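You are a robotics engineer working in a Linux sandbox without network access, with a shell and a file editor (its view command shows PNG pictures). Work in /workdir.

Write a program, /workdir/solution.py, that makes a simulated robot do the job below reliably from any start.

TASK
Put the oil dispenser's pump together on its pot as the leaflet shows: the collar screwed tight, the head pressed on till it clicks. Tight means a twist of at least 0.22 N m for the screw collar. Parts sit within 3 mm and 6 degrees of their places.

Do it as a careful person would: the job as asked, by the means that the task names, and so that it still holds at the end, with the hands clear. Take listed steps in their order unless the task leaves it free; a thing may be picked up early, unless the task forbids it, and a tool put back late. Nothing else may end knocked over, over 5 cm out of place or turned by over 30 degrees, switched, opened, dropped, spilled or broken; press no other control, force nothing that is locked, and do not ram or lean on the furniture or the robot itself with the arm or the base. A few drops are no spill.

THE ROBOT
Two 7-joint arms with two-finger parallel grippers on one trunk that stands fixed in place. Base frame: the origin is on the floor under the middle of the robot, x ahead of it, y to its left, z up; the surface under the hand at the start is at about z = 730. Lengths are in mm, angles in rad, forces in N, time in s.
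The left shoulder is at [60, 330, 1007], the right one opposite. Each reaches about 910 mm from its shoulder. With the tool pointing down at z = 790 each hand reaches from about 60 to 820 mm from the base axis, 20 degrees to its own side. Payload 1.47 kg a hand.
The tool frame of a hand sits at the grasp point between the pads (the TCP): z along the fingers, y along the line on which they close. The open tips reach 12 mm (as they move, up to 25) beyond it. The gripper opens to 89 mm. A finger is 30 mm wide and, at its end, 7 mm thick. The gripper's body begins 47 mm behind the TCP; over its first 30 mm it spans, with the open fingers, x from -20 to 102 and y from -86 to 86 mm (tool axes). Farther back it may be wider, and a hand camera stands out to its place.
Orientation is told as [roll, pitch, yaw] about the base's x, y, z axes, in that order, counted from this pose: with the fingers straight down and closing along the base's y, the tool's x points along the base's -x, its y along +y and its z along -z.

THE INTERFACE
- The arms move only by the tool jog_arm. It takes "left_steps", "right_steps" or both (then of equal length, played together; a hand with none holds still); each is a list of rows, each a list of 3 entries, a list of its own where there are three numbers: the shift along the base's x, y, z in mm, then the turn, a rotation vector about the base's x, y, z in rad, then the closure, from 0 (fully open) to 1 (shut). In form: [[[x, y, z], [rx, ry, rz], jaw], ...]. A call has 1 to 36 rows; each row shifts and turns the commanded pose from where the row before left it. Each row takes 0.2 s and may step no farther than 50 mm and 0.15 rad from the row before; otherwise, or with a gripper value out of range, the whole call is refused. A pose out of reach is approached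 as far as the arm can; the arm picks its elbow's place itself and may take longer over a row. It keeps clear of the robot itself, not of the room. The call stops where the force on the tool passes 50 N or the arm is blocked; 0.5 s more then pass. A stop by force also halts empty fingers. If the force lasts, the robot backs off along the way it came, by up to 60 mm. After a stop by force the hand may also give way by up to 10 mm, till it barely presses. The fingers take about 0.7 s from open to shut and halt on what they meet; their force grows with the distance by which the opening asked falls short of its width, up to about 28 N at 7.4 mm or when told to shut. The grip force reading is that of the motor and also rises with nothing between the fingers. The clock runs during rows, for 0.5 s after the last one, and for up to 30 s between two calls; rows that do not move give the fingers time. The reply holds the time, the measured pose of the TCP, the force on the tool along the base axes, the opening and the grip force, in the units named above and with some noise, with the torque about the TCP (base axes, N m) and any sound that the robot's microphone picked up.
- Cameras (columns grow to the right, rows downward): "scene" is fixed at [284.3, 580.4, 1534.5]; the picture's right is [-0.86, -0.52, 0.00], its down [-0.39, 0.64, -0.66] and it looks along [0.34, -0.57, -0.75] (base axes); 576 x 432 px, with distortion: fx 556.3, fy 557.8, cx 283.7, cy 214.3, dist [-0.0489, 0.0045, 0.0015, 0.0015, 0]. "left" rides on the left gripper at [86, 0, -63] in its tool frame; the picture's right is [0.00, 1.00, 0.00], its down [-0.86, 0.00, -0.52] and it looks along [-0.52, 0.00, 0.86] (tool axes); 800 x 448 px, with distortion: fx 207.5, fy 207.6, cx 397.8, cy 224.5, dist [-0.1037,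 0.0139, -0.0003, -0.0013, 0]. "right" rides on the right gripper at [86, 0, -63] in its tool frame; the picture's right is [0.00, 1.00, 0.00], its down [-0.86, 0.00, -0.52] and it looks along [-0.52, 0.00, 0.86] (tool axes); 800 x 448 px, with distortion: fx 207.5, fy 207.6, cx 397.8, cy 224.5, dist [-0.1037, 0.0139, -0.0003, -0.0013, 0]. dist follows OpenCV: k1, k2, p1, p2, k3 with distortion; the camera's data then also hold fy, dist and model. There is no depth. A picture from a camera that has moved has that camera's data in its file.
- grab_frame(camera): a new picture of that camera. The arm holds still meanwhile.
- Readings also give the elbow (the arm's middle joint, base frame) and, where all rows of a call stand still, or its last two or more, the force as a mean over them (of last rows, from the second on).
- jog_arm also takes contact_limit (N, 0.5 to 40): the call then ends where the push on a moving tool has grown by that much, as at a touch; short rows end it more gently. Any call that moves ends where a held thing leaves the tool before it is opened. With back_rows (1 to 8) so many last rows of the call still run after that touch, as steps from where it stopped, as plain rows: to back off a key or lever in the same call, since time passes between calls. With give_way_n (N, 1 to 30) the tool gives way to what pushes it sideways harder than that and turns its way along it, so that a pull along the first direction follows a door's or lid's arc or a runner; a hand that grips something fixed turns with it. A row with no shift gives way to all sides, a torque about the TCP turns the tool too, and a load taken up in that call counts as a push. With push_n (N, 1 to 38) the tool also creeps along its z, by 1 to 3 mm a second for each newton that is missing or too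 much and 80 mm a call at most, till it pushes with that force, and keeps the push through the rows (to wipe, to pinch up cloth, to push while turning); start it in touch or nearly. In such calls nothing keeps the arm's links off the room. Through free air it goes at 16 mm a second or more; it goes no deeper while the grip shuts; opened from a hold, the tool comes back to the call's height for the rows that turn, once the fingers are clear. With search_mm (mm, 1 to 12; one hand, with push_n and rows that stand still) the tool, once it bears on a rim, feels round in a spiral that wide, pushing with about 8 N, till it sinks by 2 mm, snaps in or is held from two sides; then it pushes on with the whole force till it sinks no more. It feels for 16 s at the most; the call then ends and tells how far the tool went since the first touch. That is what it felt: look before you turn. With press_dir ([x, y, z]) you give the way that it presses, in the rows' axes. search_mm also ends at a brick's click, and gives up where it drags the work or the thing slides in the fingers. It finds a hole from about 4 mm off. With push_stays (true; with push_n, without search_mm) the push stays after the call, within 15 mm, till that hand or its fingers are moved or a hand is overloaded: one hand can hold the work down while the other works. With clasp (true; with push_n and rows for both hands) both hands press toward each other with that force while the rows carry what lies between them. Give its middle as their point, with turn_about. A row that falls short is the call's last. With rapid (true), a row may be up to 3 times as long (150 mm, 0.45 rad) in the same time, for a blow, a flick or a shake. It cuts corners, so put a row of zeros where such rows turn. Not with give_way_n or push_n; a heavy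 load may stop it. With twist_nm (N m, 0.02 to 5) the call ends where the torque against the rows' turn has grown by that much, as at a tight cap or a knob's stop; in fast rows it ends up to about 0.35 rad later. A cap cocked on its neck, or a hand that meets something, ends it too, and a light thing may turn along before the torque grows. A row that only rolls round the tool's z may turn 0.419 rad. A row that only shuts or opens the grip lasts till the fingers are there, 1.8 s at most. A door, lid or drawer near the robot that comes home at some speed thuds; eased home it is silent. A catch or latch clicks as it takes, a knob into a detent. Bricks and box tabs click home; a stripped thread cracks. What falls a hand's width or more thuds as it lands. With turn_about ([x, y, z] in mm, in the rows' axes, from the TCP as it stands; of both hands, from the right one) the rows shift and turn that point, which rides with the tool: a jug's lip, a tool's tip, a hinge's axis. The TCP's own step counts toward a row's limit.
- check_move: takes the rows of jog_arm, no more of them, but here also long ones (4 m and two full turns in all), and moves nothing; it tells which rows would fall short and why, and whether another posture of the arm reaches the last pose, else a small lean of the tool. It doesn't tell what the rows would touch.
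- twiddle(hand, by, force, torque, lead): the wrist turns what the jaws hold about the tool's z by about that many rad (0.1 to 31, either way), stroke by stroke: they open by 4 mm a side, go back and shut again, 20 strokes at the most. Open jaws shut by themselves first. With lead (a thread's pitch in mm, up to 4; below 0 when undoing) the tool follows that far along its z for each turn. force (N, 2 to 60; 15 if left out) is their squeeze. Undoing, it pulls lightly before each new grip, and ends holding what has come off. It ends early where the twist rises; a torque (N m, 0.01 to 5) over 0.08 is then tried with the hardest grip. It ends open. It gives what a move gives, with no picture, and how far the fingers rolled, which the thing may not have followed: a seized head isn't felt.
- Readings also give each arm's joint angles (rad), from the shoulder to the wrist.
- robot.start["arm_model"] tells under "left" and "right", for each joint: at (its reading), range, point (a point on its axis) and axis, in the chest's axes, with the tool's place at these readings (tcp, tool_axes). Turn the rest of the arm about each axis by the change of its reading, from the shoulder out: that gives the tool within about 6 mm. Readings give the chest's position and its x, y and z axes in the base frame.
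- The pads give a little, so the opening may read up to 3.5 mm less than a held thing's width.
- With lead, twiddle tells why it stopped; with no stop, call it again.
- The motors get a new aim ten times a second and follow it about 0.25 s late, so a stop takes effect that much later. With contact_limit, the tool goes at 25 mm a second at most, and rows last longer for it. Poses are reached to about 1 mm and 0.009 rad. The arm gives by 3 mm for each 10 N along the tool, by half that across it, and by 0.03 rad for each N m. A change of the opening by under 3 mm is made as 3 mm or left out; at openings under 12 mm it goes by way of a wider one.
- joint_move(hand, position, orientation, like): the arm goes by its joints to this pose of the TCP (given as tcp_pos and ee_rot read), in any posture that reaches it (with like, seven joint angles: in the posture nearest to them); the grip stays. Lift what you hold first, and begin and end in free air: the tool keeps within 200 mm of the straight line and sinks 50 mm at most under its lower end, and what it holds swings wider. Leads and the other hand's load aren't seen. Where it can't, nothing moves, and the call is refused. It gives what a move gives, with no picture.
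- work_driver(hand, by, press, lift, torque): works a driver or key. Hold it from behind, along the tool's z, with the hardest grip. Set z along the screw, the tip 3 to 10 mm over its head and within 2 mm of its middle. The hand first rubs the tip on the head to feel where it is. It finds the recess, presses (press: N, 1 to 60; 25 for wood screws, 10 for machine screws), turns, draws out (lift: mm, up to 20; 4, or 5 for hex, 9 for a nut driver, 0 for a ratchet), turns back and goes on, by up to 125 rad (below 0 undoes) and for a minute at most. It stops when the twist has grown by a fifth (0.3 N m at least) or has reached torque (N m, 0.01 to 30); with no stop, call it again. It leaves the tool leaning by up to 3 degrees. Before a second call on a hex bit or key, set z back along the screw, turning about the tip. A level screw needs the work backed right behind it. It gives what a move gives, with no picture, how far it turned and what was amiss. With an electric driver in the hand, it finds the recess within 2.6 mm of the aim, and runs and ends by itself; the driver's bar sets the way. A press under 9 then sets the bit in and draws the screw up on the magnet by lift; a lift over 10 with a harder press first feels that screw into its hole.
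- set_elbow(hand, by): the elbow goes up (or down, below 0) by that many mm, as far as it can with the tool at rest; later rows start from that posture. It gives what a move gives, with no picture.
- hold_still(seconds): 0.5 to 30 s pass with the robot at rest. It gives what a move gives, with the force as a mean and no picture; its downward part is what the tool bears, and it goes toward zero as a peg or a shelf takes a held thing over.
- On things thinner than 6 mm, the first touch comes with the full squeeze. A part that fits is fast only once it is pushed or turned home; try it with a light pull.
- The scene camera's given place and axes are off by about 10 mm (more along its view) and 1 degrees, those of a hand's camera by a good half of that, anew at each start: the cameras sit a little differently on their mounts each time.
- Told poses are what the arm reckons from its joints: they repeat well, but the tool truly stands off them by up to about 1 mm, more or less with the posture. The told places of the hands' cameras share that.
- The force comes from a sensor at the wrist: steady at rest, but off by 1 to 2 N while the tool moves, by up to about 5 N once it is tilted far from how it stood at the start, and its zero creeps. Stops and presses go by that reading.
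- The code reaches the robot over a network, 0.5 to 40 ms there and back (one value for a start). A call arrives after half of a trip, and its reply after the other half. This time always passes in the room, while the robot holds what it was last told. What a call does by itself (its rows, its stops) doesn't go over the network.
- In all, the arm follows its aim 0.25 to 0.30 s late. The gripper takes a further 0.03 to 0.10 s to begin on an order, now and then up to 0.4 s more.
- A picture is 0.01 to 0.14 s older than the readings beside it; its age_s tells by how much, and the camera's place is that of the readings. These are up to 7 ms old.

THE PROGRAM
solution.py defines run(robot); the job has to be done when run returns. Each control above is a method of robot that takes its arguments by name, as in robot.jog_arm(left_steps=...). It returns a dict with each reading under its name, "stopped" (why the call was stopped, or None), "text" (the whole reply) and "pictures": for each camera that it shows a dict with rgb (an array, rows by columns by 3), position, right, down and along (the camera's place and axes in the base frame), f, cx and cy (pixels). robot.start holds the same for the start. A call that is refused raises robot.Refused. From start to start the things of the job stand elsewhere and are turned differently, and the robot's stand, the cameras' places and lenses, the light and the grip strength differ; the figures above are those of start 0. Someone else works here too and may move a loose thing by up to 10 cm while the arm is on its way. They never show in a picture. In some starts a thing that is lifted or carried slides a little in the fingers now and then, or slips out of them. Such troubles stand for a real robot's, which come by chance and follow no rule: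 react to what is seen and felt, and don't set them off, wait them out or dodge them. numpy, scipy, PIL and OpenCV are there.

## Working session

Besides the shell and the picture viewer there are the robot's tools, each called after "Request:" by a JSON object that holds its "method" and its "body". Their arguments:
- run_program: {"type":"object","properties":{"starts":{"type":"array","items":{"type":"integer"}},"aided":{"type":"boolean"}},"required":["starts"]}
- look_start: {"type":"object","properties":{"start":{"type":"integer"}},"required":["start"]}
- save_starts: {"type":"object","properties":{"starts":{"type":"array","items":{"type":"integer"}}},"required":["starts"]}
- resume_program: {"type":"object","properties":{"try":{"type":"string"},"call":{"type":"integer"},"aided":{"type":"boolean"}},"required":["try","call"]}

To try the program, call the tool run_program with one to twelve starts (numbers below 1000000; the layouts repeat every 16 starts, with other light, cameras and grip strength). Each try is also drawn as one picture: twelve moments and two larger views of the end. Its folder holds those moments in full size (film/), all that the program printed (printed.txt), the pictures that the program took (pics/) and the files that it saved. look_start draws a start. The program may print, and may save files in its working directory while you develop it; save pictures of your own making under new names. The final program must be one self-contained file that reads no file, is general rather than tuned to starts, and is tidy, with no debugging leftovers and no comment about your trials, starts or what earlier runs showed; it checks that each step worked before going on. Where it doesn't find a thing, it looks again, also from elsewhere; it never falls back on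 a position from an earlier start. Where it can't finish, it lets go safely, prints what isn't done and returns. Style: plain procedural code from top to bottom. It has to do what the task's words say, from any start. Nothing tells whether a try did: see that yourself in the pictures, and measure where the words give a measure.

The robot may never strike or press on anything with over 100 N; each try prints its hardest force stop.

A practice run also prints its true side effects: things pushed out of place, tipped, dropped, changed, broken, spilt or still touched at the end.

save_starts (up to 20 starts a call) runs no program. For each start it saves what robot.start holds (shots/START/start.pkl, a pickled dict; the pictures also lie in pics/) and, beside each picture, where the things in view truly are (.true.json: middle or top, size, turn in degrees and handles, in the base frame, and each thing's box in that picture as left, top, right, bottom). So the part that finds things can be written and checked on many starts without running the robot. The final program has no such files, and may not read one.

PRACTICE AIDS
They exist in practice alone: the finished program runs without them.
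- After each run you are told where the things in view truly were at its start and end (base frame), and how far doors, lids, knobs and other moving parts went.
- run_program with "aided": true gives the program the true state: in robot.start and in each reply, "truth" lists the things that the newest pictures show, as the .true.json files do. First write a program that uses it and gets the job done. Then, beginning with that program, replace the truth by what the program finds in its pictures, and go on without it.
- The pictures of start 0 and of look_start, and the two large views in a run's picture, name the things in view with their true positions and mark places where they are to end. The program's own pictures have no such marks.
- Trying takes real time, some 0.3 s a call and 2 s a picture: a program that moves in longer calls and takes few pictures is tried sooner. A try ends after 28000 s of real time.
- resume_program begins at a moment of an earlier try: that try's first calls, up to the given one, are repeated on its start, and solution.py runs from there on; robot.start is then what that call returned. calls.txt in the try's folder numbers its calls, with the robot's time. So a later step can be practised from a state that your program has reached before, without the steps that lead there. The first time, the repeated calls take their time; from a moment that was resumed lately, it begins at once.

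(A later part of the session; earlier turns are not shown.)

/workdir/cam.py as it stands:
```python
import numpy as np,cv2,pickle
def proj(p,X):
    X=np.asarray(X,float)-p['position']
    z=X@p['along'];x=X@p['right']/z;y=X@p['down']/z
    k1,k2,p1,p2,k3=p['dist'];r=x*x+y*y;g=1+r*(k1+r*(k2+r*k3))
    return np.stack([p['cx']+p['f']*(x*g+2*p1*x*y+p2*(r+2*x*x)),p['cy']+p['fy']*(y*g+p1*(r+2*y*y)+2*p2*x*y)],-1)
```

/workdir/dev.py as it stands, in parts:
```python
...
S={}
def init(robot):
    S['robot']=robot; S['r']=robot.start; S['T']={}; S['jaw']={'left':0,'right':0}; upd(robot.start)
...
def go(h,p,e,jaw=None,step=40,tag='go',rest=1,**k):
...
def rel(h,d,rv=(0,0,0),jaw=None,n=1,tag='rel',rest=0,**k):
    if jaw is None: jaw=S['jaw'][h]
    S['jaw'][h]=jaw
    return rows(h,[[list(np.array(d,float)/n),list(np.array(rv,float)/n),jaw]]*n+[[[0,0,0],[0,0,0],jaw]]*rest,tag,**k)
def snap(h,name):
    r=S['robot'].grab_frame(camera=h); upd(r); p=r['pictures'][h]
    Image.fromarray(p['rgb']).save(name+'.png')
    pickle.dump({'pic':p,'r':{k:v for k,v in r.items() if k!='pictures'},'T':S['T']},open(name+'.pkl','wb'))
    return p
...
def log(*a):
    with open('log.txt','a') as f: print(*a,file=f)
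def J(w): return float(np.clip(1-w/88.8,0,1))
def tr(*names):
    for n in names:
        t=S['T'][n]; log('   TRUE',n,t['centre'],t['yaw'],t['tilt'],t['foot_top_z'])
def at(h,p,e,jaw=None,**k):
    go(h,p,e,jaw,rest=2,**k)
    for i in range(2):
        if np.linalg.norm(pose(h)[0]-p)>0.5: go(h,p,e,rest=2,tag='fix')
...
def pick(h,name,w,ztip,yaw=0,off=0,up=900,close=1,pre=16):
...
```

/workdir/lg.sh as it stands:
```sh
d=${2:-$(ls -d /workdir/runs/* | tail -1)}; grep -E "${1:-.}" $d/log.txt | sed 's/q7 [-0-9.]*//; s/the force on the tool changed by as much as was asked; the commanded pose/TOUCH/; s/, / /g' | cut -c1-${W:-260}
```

Request:
{"method": "resume_program", "body": {"try": "011_start1", "call": 150, "aided": true}}

```text
start 1: the program ran to its end; ended at 275 s after 28 calls; force stops 0; side effects: dp collar is still touched; picture: runs/012_start1/film.png
truly, at the start (base frame, mm): dispenser pot middle [553.0, -107.0, 784.0], turned -95.0 degrees; neck seal middle [390.0, -214.0, 736.0], turned 35.0 degrees; pump barrel middle [570.0, 129.0, 785.0], turned 85.0 degrees; valve ball middle [587.0, -291.0, 737.0], turned -144.0 degrees; pump spring middle [692.0, -168.0, 755.0], turned 111.0 degrees; pump plunger middle [574.0, 35.0, 773.0], turned -78.0 degrees; screw collar middle [409.0, -128.0, 748.0], turned -152.0 degrees; pump head middle [565.0, -379.0, 743.0], turned 34.0 degrees; ball rest middle [496.0, -230.0, 734.0], turned 90.0 degrees; drying block middle [574.0, 35.0, 743.0], turned -78.0 degrees; small coconut oil bottle middle [406.0, 487.0, 788.0], turned -110.0 degrees; small coconut oil bottle middle [486.0, 487.0, 788.0], turned -90.0 degrees; strainer cover middle [606.0, -480.0, 777.0], turned 90.0 degrees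; small coconut oil bottle middle [566.0, 487.0, 788.0], turned -70.0 degrees
truly, at the end (base frame, mm): dispenser pot middle [554.0, -107.0, 784.0], turned -96.0 degrees; pump plunger middle [555.0, -107.0, 863.0], turned -79.0 degrees; screw collar middle [554.0, -107.0, 844.0], turned -167.0 degrees; pump head middle [565.0, -379.0, 743.0], turned 34.0 degrees; drying block middle [574.0, 35.0, 743.0], turned -78.0 degrees; ball rest middle [496.0, -230.0, 734.0], turned 90.0 degrees; small coconut oil bottle middle [406.0, 487.0, 788.0], turned -110.0 degrees; small coconut oil bottle middle [486.0, 487.0, 788.0], turned -90.0 degrees; small coconut oil bottle middle [566.0, 487.0, 788.0], turned -70.0 degrees; leaflet middle [851.0, -108.0, 863.0], turned -93.0 degrees; green price rail middle [506.0, 558.0, 756.0], turned 0.0 degrees; sign board middle [506.0, 600.0, 769.0], turned 0.0 degrees; board holder middle [506.0, 600.0, 742.0], turned -90.0 degrees; strainer cover middle [606.0, -480.0, 777.0], turned 90.0 degrees; clogged mesh middle [686.0, -480.0, 761.0], turned 90.0 degrees; new mesh middle [536.0, -530.0, 761.0], turned 90.0 degrees
```

```bash
cd /workdir; W=300 ./lg.sh "TW|yaws|GRIP|rest|joint"; tail -1 $(ls -d runs/* | tail -1)/calls.txt
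```

```text
GRIP t 247.2 right [554.1 -107.4 856.8] [-0.011 -0.003 2.903] F [0.0 0.0 0.5] T [-0.03 0.01 0.01] op 51.7 27.4  
rest t 248.6 right [554.1 -107.4 856.8] [-0.011 -0.003 2.903] F [0.1 0.2 0.3] T [-0.02 0.02 0.01] op 51.7 27.5  
TW t 255.6 right [552.4 -107.7 855.9] [-0.011 -0.007 0.907] F [-2.9 -0.3 0.0] T [-0.02 -0.02 0.04] op 51.7 27.7  
      yaws [-101.0 -95.0] [827.0 863.0]
TW t 257.2 right [552.4 -107.6 855.8] [-0.01 -0.005 0.806] F [-3.0 -1.1 0.0] T [-0.02 -0.05 0.04] op 51.7 27.6  
      yaws [-107.0 -95.0] [826.0 863.0]
TW t 258.8 right [552.4 -107.5 855.8] [-0.012 -0.003 0.708] F [-4.9 -0.2 0.4] T [-0.08 -0.03 0.0] op 51.7 27.7  
      yaws [-112.0 -95.0] [826.0 863.0]
TW t 260.4 right [552.4 -107.4 855.7] [-0.012 -0.005 0.611] F [-3.4 0.8 0.2] T [-0.04 -0.02 -0.01] op 51.7 27.7  
      yaws [-118.0 -95.0] [826.0 863.0]
TW t 262.0 right [552.4 -107.4 855.7] [-0.012 -0.005 0.508] F [-3.7 1.3 0.0] T [-0.03 0.0 0.03] op 51.7 27.4  
      yaws [-124.0 -95.0] [826.0 863.0]
TW t 263.6 right [552.3 -107.3 855.6] [-0.013 -0.009 0.412] F [-3.2 0.9 0.1] T [-0.22 0.04 0.04] op 51.7 27.6  
      yaws [-129.0 -95.0] [826.0 863.0]
TW t 265.2 right [552.4 -107.2 855.6] [-0.012 -0.007 0.307] F [-3.6 1.6 0.3] T [-0.29 -0.01 0.01] op 51.7 27.6  
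      yaws [-135.0 -95.0] [826.0 863.0]
TW t 266.8 right [552.5 -107.0 855.5] [-0.012 -0.005 0.211] F [-4.0 1.2 0.1] T [-0.25 0.05 0.03] op 51.7 27.9  
      yaws [-141.0 -95.0] [826.0 863.0]
TW t 268.4 right [553.1 -106.8 855.5] [-0.01 -0.005 0.108] F [-3.0 1.7 0.3] T [-0.14 0.09 -0.02] op 51.7 27.5  
      yaws [-147.0 -96.0] [826.0 863.0]
TW t 270.0 right [553.3 -106.7 855.2] [-0.007 -0.003 0.009] F [-10.9 -1.0 15.3] T [-0.06 0.21 0.03] op 51.7 27.6  
      yaws [-152.0 -96.0] [826.0 863.0]
TW t 271.6 right [553.3 -106.8 854.7] [-0.003 -0.011 -0.094] F [-8.8 1.0 14.3] T [0.07 0.2 -0.01] op 51.7 27.2  
      yaws [-158.0 -96.0] [826.0 863.0]
TW t 273.3 right [553.5 -106.8 854.4] [-0.003 -0.007 -0.187] F [-8.6 1.0 13.2] T [0.11 0.15 0.01] op 51.7 27.3  
      yaws [-163.0 -96.0] [826.0 862.0]
TW t 274.5 right [553.6 -106.9 854.2] [0.002 -0.007 -0.253] F [-7.0 0.9 12.0] T [-0.01 0.18 0.05] op 51.7 27.7  ['right hand out of reach approached as far as the arm can: row 2 (row 2: joint 7 at its end (1 is at the shoulder); short by 0.0 mm and 0.035 rad)']
      yaws [-167.0 -96.0] [826.0 862.0]
178 274.5 s grab_frame
```

```bash
cd /workdir; cat > solution.py <<'E'
import sys; sys.path.insert(0,'/workdir')
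from dev import *
def run(robot):
    init(robot)
    h='right'; e=[0,0,0]; S['jaw'][h]=J(65)
    def show(): snap(h,'tmp'); log('      yaws',[S['T'][n]['yaw'] for n in ('screw collar','dispenser pot')],S['T']['screw collar']['foot_top_z'])
    rel(h,[0,0,0],jaw=J(65)); rel(h,[0,0,0],[0,0,2.0],n=15)
    at(h,[553.7,-107,857],[0,0,1.75])
    rel(h,[0,0,0],[0,0,0.0],jaw=1,tag='GRIP');
    rel(h,[0,0,0],n=5,push_n=25,tag='rest')
    for i in range(14):
        rel(h,[0,0,0],[0,0,-0.03],n=1,rest=3,tag='TW',push_n=25); show()
    rel(h,[0,0,0],jaw=J(65),tag='OPEN'); rel(h,[0,0,0],n=3,tag='rest'); show()
    go(h,[553,-107,960],[0,0,1.0]); go(h,[553,-107,960],[0,0,0]); snap(h,'collar_done')
    a=np.radians(S['T']['pump head']['yaw'])
    pick(h,'pump head',30,735,yaw=a-np.pi/2,off=27,up=980)
    P=S['T']['dispenser pot']['centre'];e=[0,0,np.radians(S['T']['dispenser pot']['yaw']-90)]
    go(h,[P[0],P[1],980],[0,0,-1.6])
    go(h,[P[0],P[1],980],e); at(h,[P[0],P[1],940],e); snap(h,'head_over')
    rel(h,[0,0,-40],n=30,contact_limit=3,tag='DOWN'); snap(h,'head_in'); tr('pump head','pump plunger')
    for i in range(10):
        rel(h,[0,0,-2],n=2,rest=2,tag='DOWN press'); snap(h,'tmp'); tr('pump head','pump plunger')
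        if S['r'][h+'_contact_force'][2]>35: break
E
```

```text
(no output)
```

Request:
{"method": "resume_program", "body": {"try": "012_start1", "call": 178, "aided": true}}

```text
start 1: the program ran to its end; ended at 354 s after 82 calls; force stops 0; side effects: none; picture: runs/013_start1/film.png
truly, at the start (base frame, mm): dispenser pot middle [553.0, -107.0, 784.0], turned -95.0 degrees; neck seal middle [390.0, -214.0, 736.0], turned 35.0 degrees; pump barrel middle [570.0, 129.0, 785.0], turned 85.0 degrees; valve ball middle [587.0, -291.0, 737.0], turned -144.0 degrees; pump spring middle [692.0, -168.0, 755.0], turned 111.0 degrees; pump plunger middle [574.0, 35.0, 773.0], turned -78.0 degrees; screw collar middle [409.0, -128.0, 748.0], turned -152.0 degrees; pump head middle [565.0, -379.0, 743.0], turned 34.0 degrees; ball rest middle [496.0, -230.0, 734.0], turned 90.0 degrees; drying block middle [574.0, 35.0, 743.0], turned -78.0 degrees; small coconut oil bottle middle [406.0, 487.0, 788.0], turned -110.0 degrees; small coconut oil bottle middle [486.0, 487.0, 788.0], turned -90.0 degrees; strainer cover middle [606.0, -480.0, 777.0], turned 90.0 degrees; small coconut oil bottle middle [566.0, 487.0, 788.0], turned -70.0 degrees
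truly, at the end (base frame, mm): dispenser pot middle [555.0, -107.0, 784.0], turned -96.0 degrees; pump plunger middle [555.0, -107.0, 863.0], turned 14.0 degrees; screw collar middle [555.0, -107.0, 844.0], turned 179.0 degrees; pump head middle [565.0, -379.0, 743.0], turned 34.0 degrees; ball rest middle [496.0, -230.0, 734.0], turned 90.0 degrees; strainer cover middle [606.0, -480.0, 777.0], turned 90.0 degrees; small coconut oil bottle middle [406.0, 487.0, 788.0], turned -110.0 degrees; small coconut oil bottle middle [486.0, 487.0, 788.0], turned -90.0 degrees; clogged mesh middle [686.0, -480.0, 761.0], turned 90.0 degrees; new mesh middle [536.0, -530.0, 761.0], turned 90.0 degrees; small coconut oil bottle middle [566.0, 487.0, 788.0], turned -70.0 degrees; green price rail middle [506.0, 558.0, 756.0], turned 0.0 degrees; sign board middle [506.0, 600.0, 769.0], turned 0.0 degrees; mesh retainer middle [656.0, -570.0, 737.0], turned 90.0 degrees; thumb nut middle [486.0, -590.0, 738.0], turned 90.0 degrees; board holder middle [506.0, 600.0, 742.0], turned -90.0 degrees
```

```bash
cd /workdir; W=190 ./lg.sh "TW|yaws|GRIP|rest|joint|DOWN|TRUE|OPEN|\['" | uniq; tail -1 $(ls -d runs/* | tail -1)/calls.txt
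```

```text
GRIP t 285.2 right [553.8 -106.0 855.1] [-0.003 0.005 1.749] F [3.1 -0.2 0.4] T [-0.04 0.07 0.0] op 51.9 27.9  
rest t 286.7 right [553.9 -106.3 854.1] [-0.01 0.005 1.747] F [-7.5 -1.2 25.3] T [-0.09 0.27 -0.01] op 51.9 27.6  
TW t 288.1 right [554.0 -106.3 854.1] [-0.009 0.001 1.723] F [-8.0 -1.3 25.4] T [-0.2 0.15 0.08] op 51.9 28.4  
      yaws [-168.0 -96.0] [826.0 862.0]
TW t 289.7 right [554.0 -106.3 854.1] [-0.009 0.0 1.7] F [-6.4 0.1 25.0] T [-0.21 0.2 0.1] op 51.9 28.0  
      yaws [-169.0 -96.0] [826.0 862.0]
TW t 291.3 right [554.1 -106.3 854.0] [-0.009 0.0 1.667] F [-8.0 -1.4 25.2] T [-0.24 0.2 0.14] op 51.9 27.6  
      yaws [-171.0 -96.0] [826.0 862.0]
TW t 292.9 right [554.1 -106.3 854.0] [-0.009 0.0 1.646] F [-6.8 0.0 25.0] T [-0.24 0.14 0.19] op 51.9 27.8  
      yaws [-172.0 -96.0] [826.0 862.0]
TW t 294.5 right [554.2 -106.3 853.9] [-0.009 0.0 1.614] F [-7.0 -0.1 24.9] T [-0.24 0.13 0.27] op 51.9 28.2  
      yaws [-174.0 -96.0] [826.0 862.0]
TW t 296.1 right [554.2 -106.3 853.9] [-0.011 -0.002 1.588] F [-6.7 -0.4 24.8] T [-0.19 0.16 0.32] op 51.9 27.7  
      yaws [-176.0 -96.0] [826.0 862.0]
TW t 297.6 right [554.2 -106.3 853.8] [-0.011 -0.002 1.553] F [-7.2 -0.5 25.0] T [-0.21 0.21 0.42] op 51.7 27.3  
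      yaws [-177.0 -96.0] [826.0 862.0]
TW t 299.2 right [554.3 -106.4 853.7] [-0.009 0.004 1.529] F [-6.7 0.0 24.9] T [-0.25 0.23 0.44] op 51.7 27.8  
      yaws [-177.0 -96.0] [826.0 862.0]
TW t 300.8 right [554.3 -106.3 853.7] [-0.011 0.0 1.494] F [-6.7 -0.1 24.8] T [-0.19 0.18 0.37] op 51.7 27.2  
      yaws [-177.0 -96.0] [826.0 862.0]
TW t 302.4 right [554.4 -106.2 853.7] [-0.011 -0.002 1.47] F [-6.9 0.0 24.9] T [-0.2 0.14 0.33] op 51.7 26.8  
      yaws [-178.0 -96.0] [826.0 862.0]
TW t 304.0 right [554.4 -106.6 853.7] [-0.011 0.003 1.44] F [-8.2 -1.5 25.1] T [-0.21 0.19 0.56] op 51.2 26.0  
      yaws [-178.0 -96.0] [826.0 862.0]
TW t 305.6 right [554.6 -106.3 853.6] [-0.011 0.004 1.415] F [-8.5 -1.9 25.1] T [-0.22 0.19 0.64] op 51.2 26.6  
      yaws [-179.0 -96.0] [826.0 862.0]
TW t 307.2 right [554.6 -106.1 853.6] [-0.011 0.003 1.389] F [-5.6 -2.1 24.5] T [-0.19 0.27 0.71] op 51.2 26.2  
      yaws [180.0 -96.0] [826.0 862.0]
TW t 308.8 right [554.7 -106.2 853.6] [-0.01 0.002 1.361] F [-7.8 -0.8 25.2] T [-0.29 0.26 0.83] op 50.8 26.4  
      yaws [179.0 -96.0] [826.0 862.0]
OPEN t 310.5 right [555.1 -106.0 854.2] [-0.012 0.003 1.358] F [-0.7 0.7 2.7] T [-0.06 -0.03 0.01] op 65.2 0.1  
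rest t 311.6 right [555.1 -106.1 854.2] [-0.01 0.003 1.358] F [-0.6 0.6 2.7] T [-0.06 -0.02 0.01] op 65.2 0.2  
      yaws [179.0 -96.0] [826.0 862.0]
go t 317.5 right [549.7 -285.1 972.7] [-0.005 0.004 -0.694] F [-0.2 0.7 0.3] T [-0.1 -0.04 0.01] op 46.3 0.1  ['right hand out of reach approached as far as the arm can: row 6 (row 6: joint 
   TRUE pump head [565.0 -379.0 743.0] 34.0 0 [730.0 756.0]
go t 318.5 right [549.3 -285.9 969.0] [-0.005 0.005 -0.694] F [0.0 0.1 0.2] T [-0.02 -0.01 0.01] op 46.3 0.0  ['right hand out of reach approached as far as the arm can: row 1 (row 1: joint 
fix t 319.3 right [548.7 -286.7 962.9] [-0.005 0.005 -0.694] F [-0.1 0.1 0.3] T [-0.02 -0.02 0.02] op 46.3 0.1  ['right hand out of reach approached as far as the arm can: row 1 (row 1: join
fix t 320.0 right [547.9 -293.1 951.7] [-0.003 0.007 -0.71] F [0.1 0.3 0.1] T [-0.05 0.02 0.01] op 46.3 0.1  ['right hand out of reach approached as far as the arm can: row 1 (row 1: joint 7
   TRUE pump head [565.0 -379.0 743.0] 34.0 0 [730.0 756.0]
go t 321.2 right [547.2 -296.2 941.7] [-0.012 0.007 -0.714] F [0.1 0.5 0.2] T [-0.07 0.01 0.01] op 46.3 0.1  ['right hand out of reach approached as far as the arm can: row 2 (row 2: joint 7
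fix t 322.0 right [546.4 -297.3 936.4] [-0.014 0.007 -0.714] F [0.1 0.3 0.4] T [-0.04 0.02 0.01] op 46.3 0.1  ['right hand out of reach approached as far as the arm can: row 1 (row 1: joint 
fix t 322.8 right [546.0 -298.1 932.9] [-0.014 0.01 -0.717] F [0.1 0.4 0.1] T [-0.05 0.02 0.01] op 46.3 0.1  ['right hand out of reach approached as far as the arm can: row 1 (row 1: joint 7
   TRUE pump head [565.0 -379.0 743.0] 34.0 0 [730.0 756.0]
GRIP pump head t 324.2 right [545.9 -298.1 932.9] [-0.014 0.01 -0.717] F [0.2 0.3 -0.1] T [-0.05 0.03 0.0] op 0.0 21.1  
go t 325.0 right [546.2 -299.3 932.7] [-0.014 0.01 -0.717] F [0.2 0.1 0.1] T [-0.02 0.03 0.01] op 0.0 20.6  ['right hand out of reach approached as far as the arm can: row 1 (row 1: joint 7 
   TRUE pump head [565.0 -379.0 743.0] 34.0 0 [730.0 756.0]
go t 326.0 right [546.2 -298.9 932.8] [-0.014 0.01 -0.717] F [0.3 0.3 0.2] T [-0.05 0.06 0.0] op 0.0 20.8  ['right hand out of reach approached as far as the arm can: row 1 (row 1: joint 7 a
go t 326.8 right [546.2 -298.9 932.8] [-0.014 0.01 -0.717] F [0.2 0.3 0.2] T [-0.05 0.03 0.01] op 0.0 20.7  ['right hand out of reach approached as far as the arm can: row 1 (row 1: joint 7 
go t 327.5 right [546.2 -298.9 932.8] [-0.014 0.01 -0.717] F [0.2 0.2 0.2] T [-0.04 0.03 0.02] op 0.0 20.5  ['right hand out of reach approached as far as the arm can: row 1 (row 1: joint 7 
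fix t 328.3 right [546.2 -298.9 932.8] [-0.014 0.01 -0.717] F [0.2 0.3 0.3] T [-0.06 0.02 0.01] op 0.0 21.0  ['right hand out of reach approached as far as the arm can: row 1 (row 1: joint 7
fix t 329.1 right [546.2 -298.9 932.8] [-0.014 0.01 -0.717] F [0.2 0.4 0.4] T [-0.06 0.03 0.01] op 0.0 20.8  ['right hand out of reach approached as far as the arm can: row 1 (row 1: joint 7
DOWN t 335.9 right [544.4 -296.5 893.0] [-0.025 0.017 -0.709] F [0.0 0.1 0.3] T [-0.02 0.01 0.02] op 0.0 20.7  
   TRUE pump head [565.0 -379.0 743.0] 34.0 0 [730.0 756.0]
   TRUE pump plunger [555.0 -107.0 863.0] 14.0 0 [826.0 901.0]
DOWN press t 337.5 right [544.4 -296.4 890.8] [-0.025 0.017 -0.709] F [0.0 0.3 0.2] T [-0.05 0.01 0.02] op 0.0 21.0  
   TRUE pump head [565.0 -379.0 743.0] 34.0 0 [730.0 756.0]
   TRUE pump plunger [555.0 -107.0 863.0] 14.0 0 [826.0 901.0]
DOWN press t 339.1 right [544.6 -296.8 888.8] [-0.025 0.017 -0.709] F [0.0 0.3 0.3] T [-0.04 0.0 0.01] op 0.0 20.9  
   TRUE pump head [565.0 -379.0 743.0] 34.0 0 [730.0 756.0]
   TRUE pump plunger [555.0 -107.0 863.0] 14.0 0 [826.0 901.0]
DOWN press t 340.7 right [544.6 -296.7 886.7] [-0.025 0.017 -0.709] F [0.1 0.1 0.2] T [-0.02 0.02 0.01] op 0.0 20.7  
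   TRUE pump head [565.0 -379.0 743.0] 34.0 0 [730.0 756.0]
   TRUE pump plunger [555.0 -107.0 863.0] 14.0 0 [826.0 901.0]
DOWN press t 342.3 right [544.1 -296.2 884.5] [-0.023 0.017 -0.709] F [0.1 0.4 0.2] T [-0.05 0.02 0.01] op 0.0 20.6  
   TRUE pump head [565.0 -379.0 743.0] 34.0 0 [730.0 756.0]
   TRUE pump plunger [555.0 -107.0 863.0] 14.0 0 [826.0 901.0]
DOWN press t 344.7 right [544.6 -297.5 883.6] [-0.025 0.018 -0.7] F [0.1 0.3 0.3] T [-0.05 0.02 0.01] op 0.0 20.7  
   TRUE pump head [565.0 -379.0 743.0] 34.0 0 [730.0 756.0]
   TRUE pump plunger [555.0 -107.0 863.0] 14.0 0 [826.0 901.0]
DOWN press t 346.3 right [544.6 -296.4 881.2] [-0.025 0.018 -0.7] F [0.1 0.2 0.1] T [-0.04 0.02 0.01] op 0.0 21.1  
   TRUE pump head [565.0 -379.0 743.0] 34.0 0 [730.0 756.0]
   TRUE pump plunger [555.0 -107.0 863.0] 14.0 0 [826.0 901.0]
DOWN press t 348.0 right [543.8 -296.3 878.4] [-0.023 0.018 -0.7] F [0.0 0.5 0.2] T [-0.08 0.01 0.01] op 0.0 20.9  
   TRUE pump head [565.0 -379.0 743.0] 34.0 0 [730.0 756.0]
   TRUE pump plunger [555.0 -107.0 863.0] 14.0 0 [826.0 901.0]
DOWN press t 350.4 right [544.4 -297.4 877.1] [-0.025 0.018 -0.7] F [0.2 0.2 0.2] T [-0.04 0.03 0.01] op 0.0 21.2  
   TRUE pump head [565.0 -379.0 743.0] 34.0 0 [730.0 756.0]
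   TRUE pump plunger [555.0 -107.0 863.0] 14.0 0 [826.0 901.0]
DOWN press t 352.0 right [544.6 -296.6 875.2] [-0.025 0.018 -0.7] F [0.2 0.2 0.2] T [-0.02 0.04 0.01] op 0.0 21.4  
   TRUE pump head [565.0 -379.0 743.0] 34.0 0 [730.0 756.0]
   TRUE pump plunger [555.0 -107.0 863.0] 14.0 0 [826.0 901.0]
DOWN press t 353.6 right [543.9 -296.1 873.1] [-0.025 0.018 -0.7] F [0.0 0.3 0.4] T [-0.04 0.01 0.01] op 0.0 20.5  
   TRUE pump head [565.0 -379.0 743.0] 34.0 0 [730.0 756.0]
   TRUE pump plunger [555.0 -107.0 863.0] 14.0 0 [826.0 901.0]
260 353.6 s grab_frame
```

```bash
cd /workdir; grep " 311\." runs/013_start1/calls.txt; cat > solution.py <<'E'
import sys; sys.path.insert(0,'/workdir')
from dev import *
def run(robot):
    init(robot)
    h='right'; e=[0,0,0]; S['jaw'][h]=J(65)
    go(h,[553,-107,960],[0,0,1.36]); rel(h,[0,0,0],[0,0,4.0],n=30); go(h,[553,-107,960],[0,0,0]); snap(h,'collar_done')
    a=np.radians(S['T']['pump head']['yaw'])
    pick(h,'pump head',30,735,yaw=a-np.pi/2,off=27,up=980)
    P=S['T']['dispenser pot']['centre'];e=[0,0,np.radians(S['T']['dispenser pot']['yaw']-90)]
    go(h,[P[0],P[1],980],[0,0,-1.6])
    go(h,[P[0],P[1],980],e); at(h,[P[0],P[1],940],e); snap(h,'head_over')
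    rel(h,[0,0,-40],n=30,contact_limit=3,tag='DOWN'); snap(h,'head_in'); tr('pump head','pump plunger')
    for i in range(10):
        rel(h,[0,0,-2],n=2,rest=2,tag='DOWN press'); snap(h,'tmp'); tr('pump head','pump plunger')
        if S['r'][h+'_contact_force'][2]>35: break
E
```

```text
215 311.6 s jog_arm
216 311.7 s grab_frame
```

Request:
{"method": "resume_program", "body": {"try": "013_start1", "call": 214, "aided": true}}

```text
start 1: the program ran to its end; ended at 363 s after 43 calls; force stops 0; side effects: dp head is still touched; picture: runs/014_start1/film.png
truly, at the start (base frame, mm): dispenser pot middle [553.0, -107.0, 784.0], turned -95.0 degrees; neck seal middle [390.0, -214.0, 736.0], turned 35.0 degrees; pump barrel middle [570.0, 129.0, 785.0], turned 85.0 degrees; valve ball middle [587.0, -291.0, 737.0], turned -144.0 degrees; pump spring middle [692.0, -168.0, 755.0], turned 111.0 degrees; pump plunger middle [574.0, 35.0, 773.0], turned -78.0 degrees; screw collar middle [409.0, -128.0, 748.0], turned -152.0 degrees; pump head middle [565.0, -379.0, 743.0], turned 34.0 degrees; ball rest middle [496.0, -230.0, 734.0], turned 90.0 degrees; drying block middle [574.0, 35.0, 743.0], turned -78.0 degrees; small coconut oil bottle middle [406.0, 487.0, 788.0], turned -110.0 degrees; small coconut oil bottle middle [486.0, 487.0, 788.0], turned -90.0 degrees; strainer cover middle [606.0, -480.0, 777.0], turned 90.0 degrees; small coconut oil bottle middle [566.0, 487.0, 788.0], turned -70.0 degrees
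truly, at the end (base frame, mm): dispenser pot middle [555.0, -107.0, 784.0], turned -96.0 degrees; pump plunger middle [556.0, -107.0, 863.0], turned 15.0 degrees; screw collar middle [555.0, -107.0, 844.0], turned 179.0 degrees; pump head middle [530.0, -104.0, 904.0], turned -96.0 degrees; drying block middle [574.0, 35.0, 743.0], turned -78.0 degrees; ball rest middle [496.0, -230.0, 734.0], turned 90.0 degrees; small coconut oil bottle middle [406.0, 487.0, 788.0], turned -110.0 degrees; small coconut oil bottle middle [486.0, 487.0, 788.0], turned -90.0 degrees; small coconut oil bottle middle [566.0, 487.0, 788.0], turned -70.0 degrees; leaflet middle [851.0, -108.0, 863.0], turned -93.0 degrees; green price rail middle [506.0, 558.0, 756.0], turned 0.0 degrees; sign board middle [506.0, 600.0, 769.0], turned 0.0 degrees; board holder middle [506.0, 600.0, 742.0], turned -90.0 degrees; strainer cover middle [606.0, -480.0, 777.0], turned 90.0 degrees; clogged mesh middle [686.0, -480.0, 761.0], turned 90.0 degrees
```

```bash
cd /workdir; W=160 ./lg.sh "GRIP|DOWN|TRUE|OPEN|\['" | uniq | head -40; tail -1 $(ls -d runs/* | tail -1)/calls.txt
```

```text
   TRUE pump head [565.0 -379.0 743.0] 34.0 0 [730.0 756.0]
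GRIP pump head t 333.9 right [549.6 -357.0 759.7] [0.002 0.002 -0.979] F [0.0 0.3 0.2] T [-0.04 0.01 0.01] op 30.0 27.8  
   TRUE pump head [565.0 -379.0 964.0] 34.0 0 [951.0 977.0]
DOWN t 347.0 right [555.5 -106.8 927.9] [0.003 0.0 3.037] F [-0.2 -0.1 0.4] T [-0.02 0.05 0.02] op 30.0 27.4  ["stopped in row 12 (right hand): TOUCH now lies o
   TRUE pump head [529.0 -105.0 911.0] -96.0 0 [898.0 924.0]
   TRUE pump plunger [555.0 -107.0 864.0] 15.0 1 [826.0 901.0]
DOWN press t 348.6 right [555.6 -106.8 927.8] [0.003 0.0 3.037] F [-0.1 0.2 2.9] T [-0.03 0.05 0.01] op 30.0 27.9  
   TRUE pump head [529.0 -104.0 911.0] -96.0 0 [898.0 924.0]
   TRUE pump plunger [555.0 -107.0 863.0] 15.0 1 [826.0 901.0]
DOWN press t 350.2 right [555.7 -106.8 927.4] [0.003 0.002 3.037] F [-0.9 0.3 5.7] T [-0.05 0.08 0.01] op 30.0 28.1  
   TRUE pump head [529.0 -104.0 911.0] -96.0 0 [898.0 924.0]
   TRUE pump plunger [555.0 -107.0 863.0] 15.0 1 [826.0 901.0]
DOWN press t 351.9 right [555.4 -106.6 926.4] [0.002 0.003 3.037] F [-0.6 0.1 8.3] T [-0.05 0.05 0.01] op 30.0 27.5  
   TRUE pump head [529.0 -104.0 910.0] -96.0 0 [896.0 923.0]
   TRUE pump plunger [555.0 -107.0 863.0] 15.0 1 [826.0 901.0]
DOWN press t 353.5 right [555.9 -106.5 925.2] [0.002 0.002 3.037] F [-2.3 0.1 9.9] T [-0.05 0.09 0.0] op 30.0 27.7  
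   TRUE pump head [529.0 -104.0 909.0] -96.0 0 [895.0 922.0]
   TRUE pump plunger [555.0 -107.0 863.0] 15.0 2 [826.0 901.0]
DOWN press t 355.1 right [555.7 -106.4 924.7] [0.002 0.003 3.035] F [-1.9 -0.2 12.3] T [-0.03 0.08 0.02] op 30.0 27.9  
   TRUE pump head [529.0 -104.0 908.0] -96.0 0 [895.0 921.0]
   TRUE pump plunger [555.0 -107.0 863.0] 15.0 1 [826.0 901.0]
DOWN press t 356.7 right [555.7 -106.6 924.5] [0.002 0.003 3.035] F [-3.0 -0.4 14.5] T [-0.03 0.1 0.01] op 30.0 28.1  
   TRUE pump head [529.0 -104.0 908.0] -96.0 0 [894.0 921.0]
   TRUE pump plunger [556.0 -107.0 863.0] 15.0 2 [825.0 901.0]
DOWN press t 358.3 right [555.9 -106.8 924.0] [-0.005 0.002 3.035] F [-3.8 -0.5 17.7] T [-0.05 0.1 0.01] op 30.0 28.3  
   TRUE pump head [529.0 -104.0 907.0] -96.0 0 [894.0 920.0]
   TRUE pump plunger [556.0 -107.0 863.0] 15.0 2 [825.0 901.0]
DOWN press t 359.9 right [556.2 -107.0 923.6] [-0.005 0.002 3.035] F [-4.4 -0.3 19.3] T [-0.08 0.13 0.01] op 30.0 27.9  
   TRUE pump head [530.0 -104.0 907.0] -96.0 0 [894.0 920.0]
   TRUE pump plunger [556.0 -107.0 863.0] 15.0 2 [825.0 901.0]
DOWN press t 361.5 right [556.0 -107.0 923.0] [-0.007 0.004 3.037] F [-4.5 0.6 22.2] T [-0.04 0.12 0.01] op 30.0 27.7  
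   TRUE pump head [530.0 -105.0 906.0] -96.0 1 [893.0 920.0]
   TRUE pump plunger [556.0 -107.0 863.0] 15.0 2 [825.0 901.0]
DOWN press t 363.1 right [556.2 -106.9 919.0] [-0.003 0.002 3.035] F [-3.8 -0.2 17.7] T [-0.07 0.1 0.01] op 30.0 28.1  ['heard: snap']
   TRUE pump head [530.0 -104.0 904.0] -96.0 2 [889.0 918.0]
   TRUE pump plunger [556.0 -107.0 863.0] 15.0 2 [825.0 901.0]
257 363.1 s grab_frame
```

```bash
cd /workdir
cat > motion.py <<'E'
import cv2
import numpy as np
from scipy import ndimage
from scipy.optimize import least_squares
from scipy.spatial.transform import Rotation

SIDE = {"left": 1, "right": -1}
FULL_OPEN = 88.8
TOOL_DOWN = np.diag([-1.0, 1.0, -1.0])
UP = np.array([0.0, 0.0, 1.0])
STATE = {}


def unit(angle):
    return np.array([np.cos(angle), np.sin(angle), 0.0])


def wrap(angle):
    return (angle + np.pi) % (2 * np.pi) - np.pi


def shoulder(hand):
    return np.array([60.0, 330.0 * SIDE[hand], 1007.0])


def bearing(hand, point):
    away = np.asarray(point) - shoulder(hand)
    return np.arctan2(away[..., 1], away[..., 0])


def tool_axes(yaw, lean):
    return Rotation.from_euler("yz", [-lean, yaw]).as_matrix() @ TOOL_DOWN


def tip_reach(width):
    return np.sqrt(55.0 ** 2 - ((width - 17.0) / 2) ** 2) - 29.6


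def stretch(hand, point, yaw, lean):
    along = tool_axes(yaw, lean)[:, 2]
    span = np.asarray(point) - 247.0 * along - shoulder(hand)
    rise = span @ along
    return np.hypot(rise, np.sqrt(span @ span - rise ** 2) - 76.0)


def reading(hand, name):
    return np.array(STATE["reply"][hand + "_" + name])


def tool_frame(hand):
    turn = Rotation.from_euler("xyz", reading(hand, "ee_rot")).as_matrix()
    return reading(hand, "tcp_pos"), turn @ TOOL_DOWN


def tool_pose(hand):
    point, axes = tool_frame(hand)
    yaw = np.arctan2(-axes[0, 1], axes[1, 1])
    wound = bearing(hand, point) + SIDE[hand] * (reading(hand, "joint angles")[6] + np.pi)
    return point, wound + wrap(yaw - wound), np.arctan2(axes[:, 2] @ unit(yaw), -axes[2, 2])


def jog(hand, rows, **options):
    closure = STATE["closure"][hand]
    steps = [[[float(v) for v in shift], [float(v) for v in turn], closure] for shift, turn in rows]
    STATE["reply"] = STATE["robot"].jog_arm(**{hand + "_steps": steps}, **options)
    return STATE["reply"]


STILL = (np.zeros(3), np.zeros(3))


def set_jaws(hand, width):
    STATE["closure"][hand] = float(np.clip(1 - width / FULL_OPEN, 0, 1))
    jog(hand, [STILL])


def move(hand, point, yaw, lean=0.0, step=35.0, **options):
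    start, yaw0, lean0 = tool_pose(hand)
    point = np.asarray(point, float)
    twist0, twist1 = yaw0 - bearing(hand, start), yaw - bearing(hand, point)
    turn = abs(twist1 - twist0) + abs(yaw - yaw0 - twist1 + twist0) + abs(lean - lean0)
    count = int(max(1, np.ceil(np.linalg.norm(point - start) / step), np.ceil(turn / 0.12)))
    rows, last, last_axes = [], start, tool_frame(hand)[1]
    for share in np.arange(1, count + 1) / count:
        here = start + share * (point - start)
        axes = tool_axes(bearing(hand, here) + twist0 + share * (twist1 - twist0), lean0 + share * (lean - lean0))
        rows.append((here - last, Rotation.from_matrix(axes @ last_axes.T).as_rotvec()))
        last, last_axes = here, axes
    rows += [STILL, STILL]
    for first in range(0, len(rows), 36):
        reply = jog(hand, rows[first:first + 36], **options)
        if reply["stopped"] or "out of reach" in reply["text"]:
            return False
    return True


def snap(hand):
    STATE["reply"] = STATE["robot"].grab_frame(camera=hand)
    picture = dict(STATE["reply"]["pictures"][hand])
    picture["hand"] = hand
    picture["tcp"], picture["axes"] = tool_frame(hand)
    picture["opening"] = float(reading(hand, "opening"))
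    return picture
E
cat > solution.py <<'E'
import sys; sys.path.insert(0,'/workdir')
from motion import *
import pickle
def run(robot):
    STATE.update(robot=robot,reply=robot.start,closure={'left':0.,'right':0.})
    T={}; out={'survey':[],'calib':[],'close':[]}
    def upd():
        for t in STATE['reply'].get('truth',[]): T[t['name']]=t
    def shot(h,k,**kw):
        p=snap(h); upd(); p.update(kw); p['T']=dict(T); out[k].append(p)
    def mv(h,p,tw,lean=0):
        if not move(h,p,bearing(h,p)+SIDE[h]*tw,lean): print('short',h,p,tw,STATE['reply']['stopped'])
    upd()
    for h in SIDE: mv(h,[330,SIDE[h]*380,1050],0.4)
    for h in SIDE:
        s=SIDE[h]
        for x,y in [(400,300),(530,300),(660,300),(660,100),(530,100),(400,100)]:
            p=[x,s*y,945]; mv(h,p,max(0.25,-s*bearing(h,p))); shot(h,'survey')
        P=np.array(T['dispenser pot']['centre'])*[1,1,0]; a=bearing(h,P)
        for tw,z,r,l in [(0.4,960,-70,60),(0.4,900,-30,-50),(1.7,900,-30,0),(1.7,980,-70,40),(3.1,980,-70,-50),(3.1,900,-30,0),(4.6,900,-30,0),(4.6,980,-70,-40)]:
            mv(h,P+r*unit(a)+l*unit(a+np.pi/2)+z*UP,tw); shot(h,'calib')
        mv(h,[450,s*100,960],0.5)
        for n in ['neck seal','pump barrel','valve ball','pump spring','pump plunger','screw collar','pump head']:
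            if n not in T: continue
            c=np.array(T[n]['centre'])*[1,1,0]
            if s*c[1]<0: continue
            a=bearing(h,c); z=max(T[n]['foot_top_z'][1]+70,872)
            for l in (-45,45):
                p=c+l*unit(a+np.pi/2)+z*UP
                while stretch(h,p,a+s*0.3,0)>632: p=p-5*unit(a)
                mv(h,p,0.3); shot(h,'close',part=n)
        mv(h,[450,s*200,1000],0.4); mv(h,[330,s*380,1050],0.4)
    pickle.dump(out,open('data.pkl','wb'))
E
```

```text
(no output)
```

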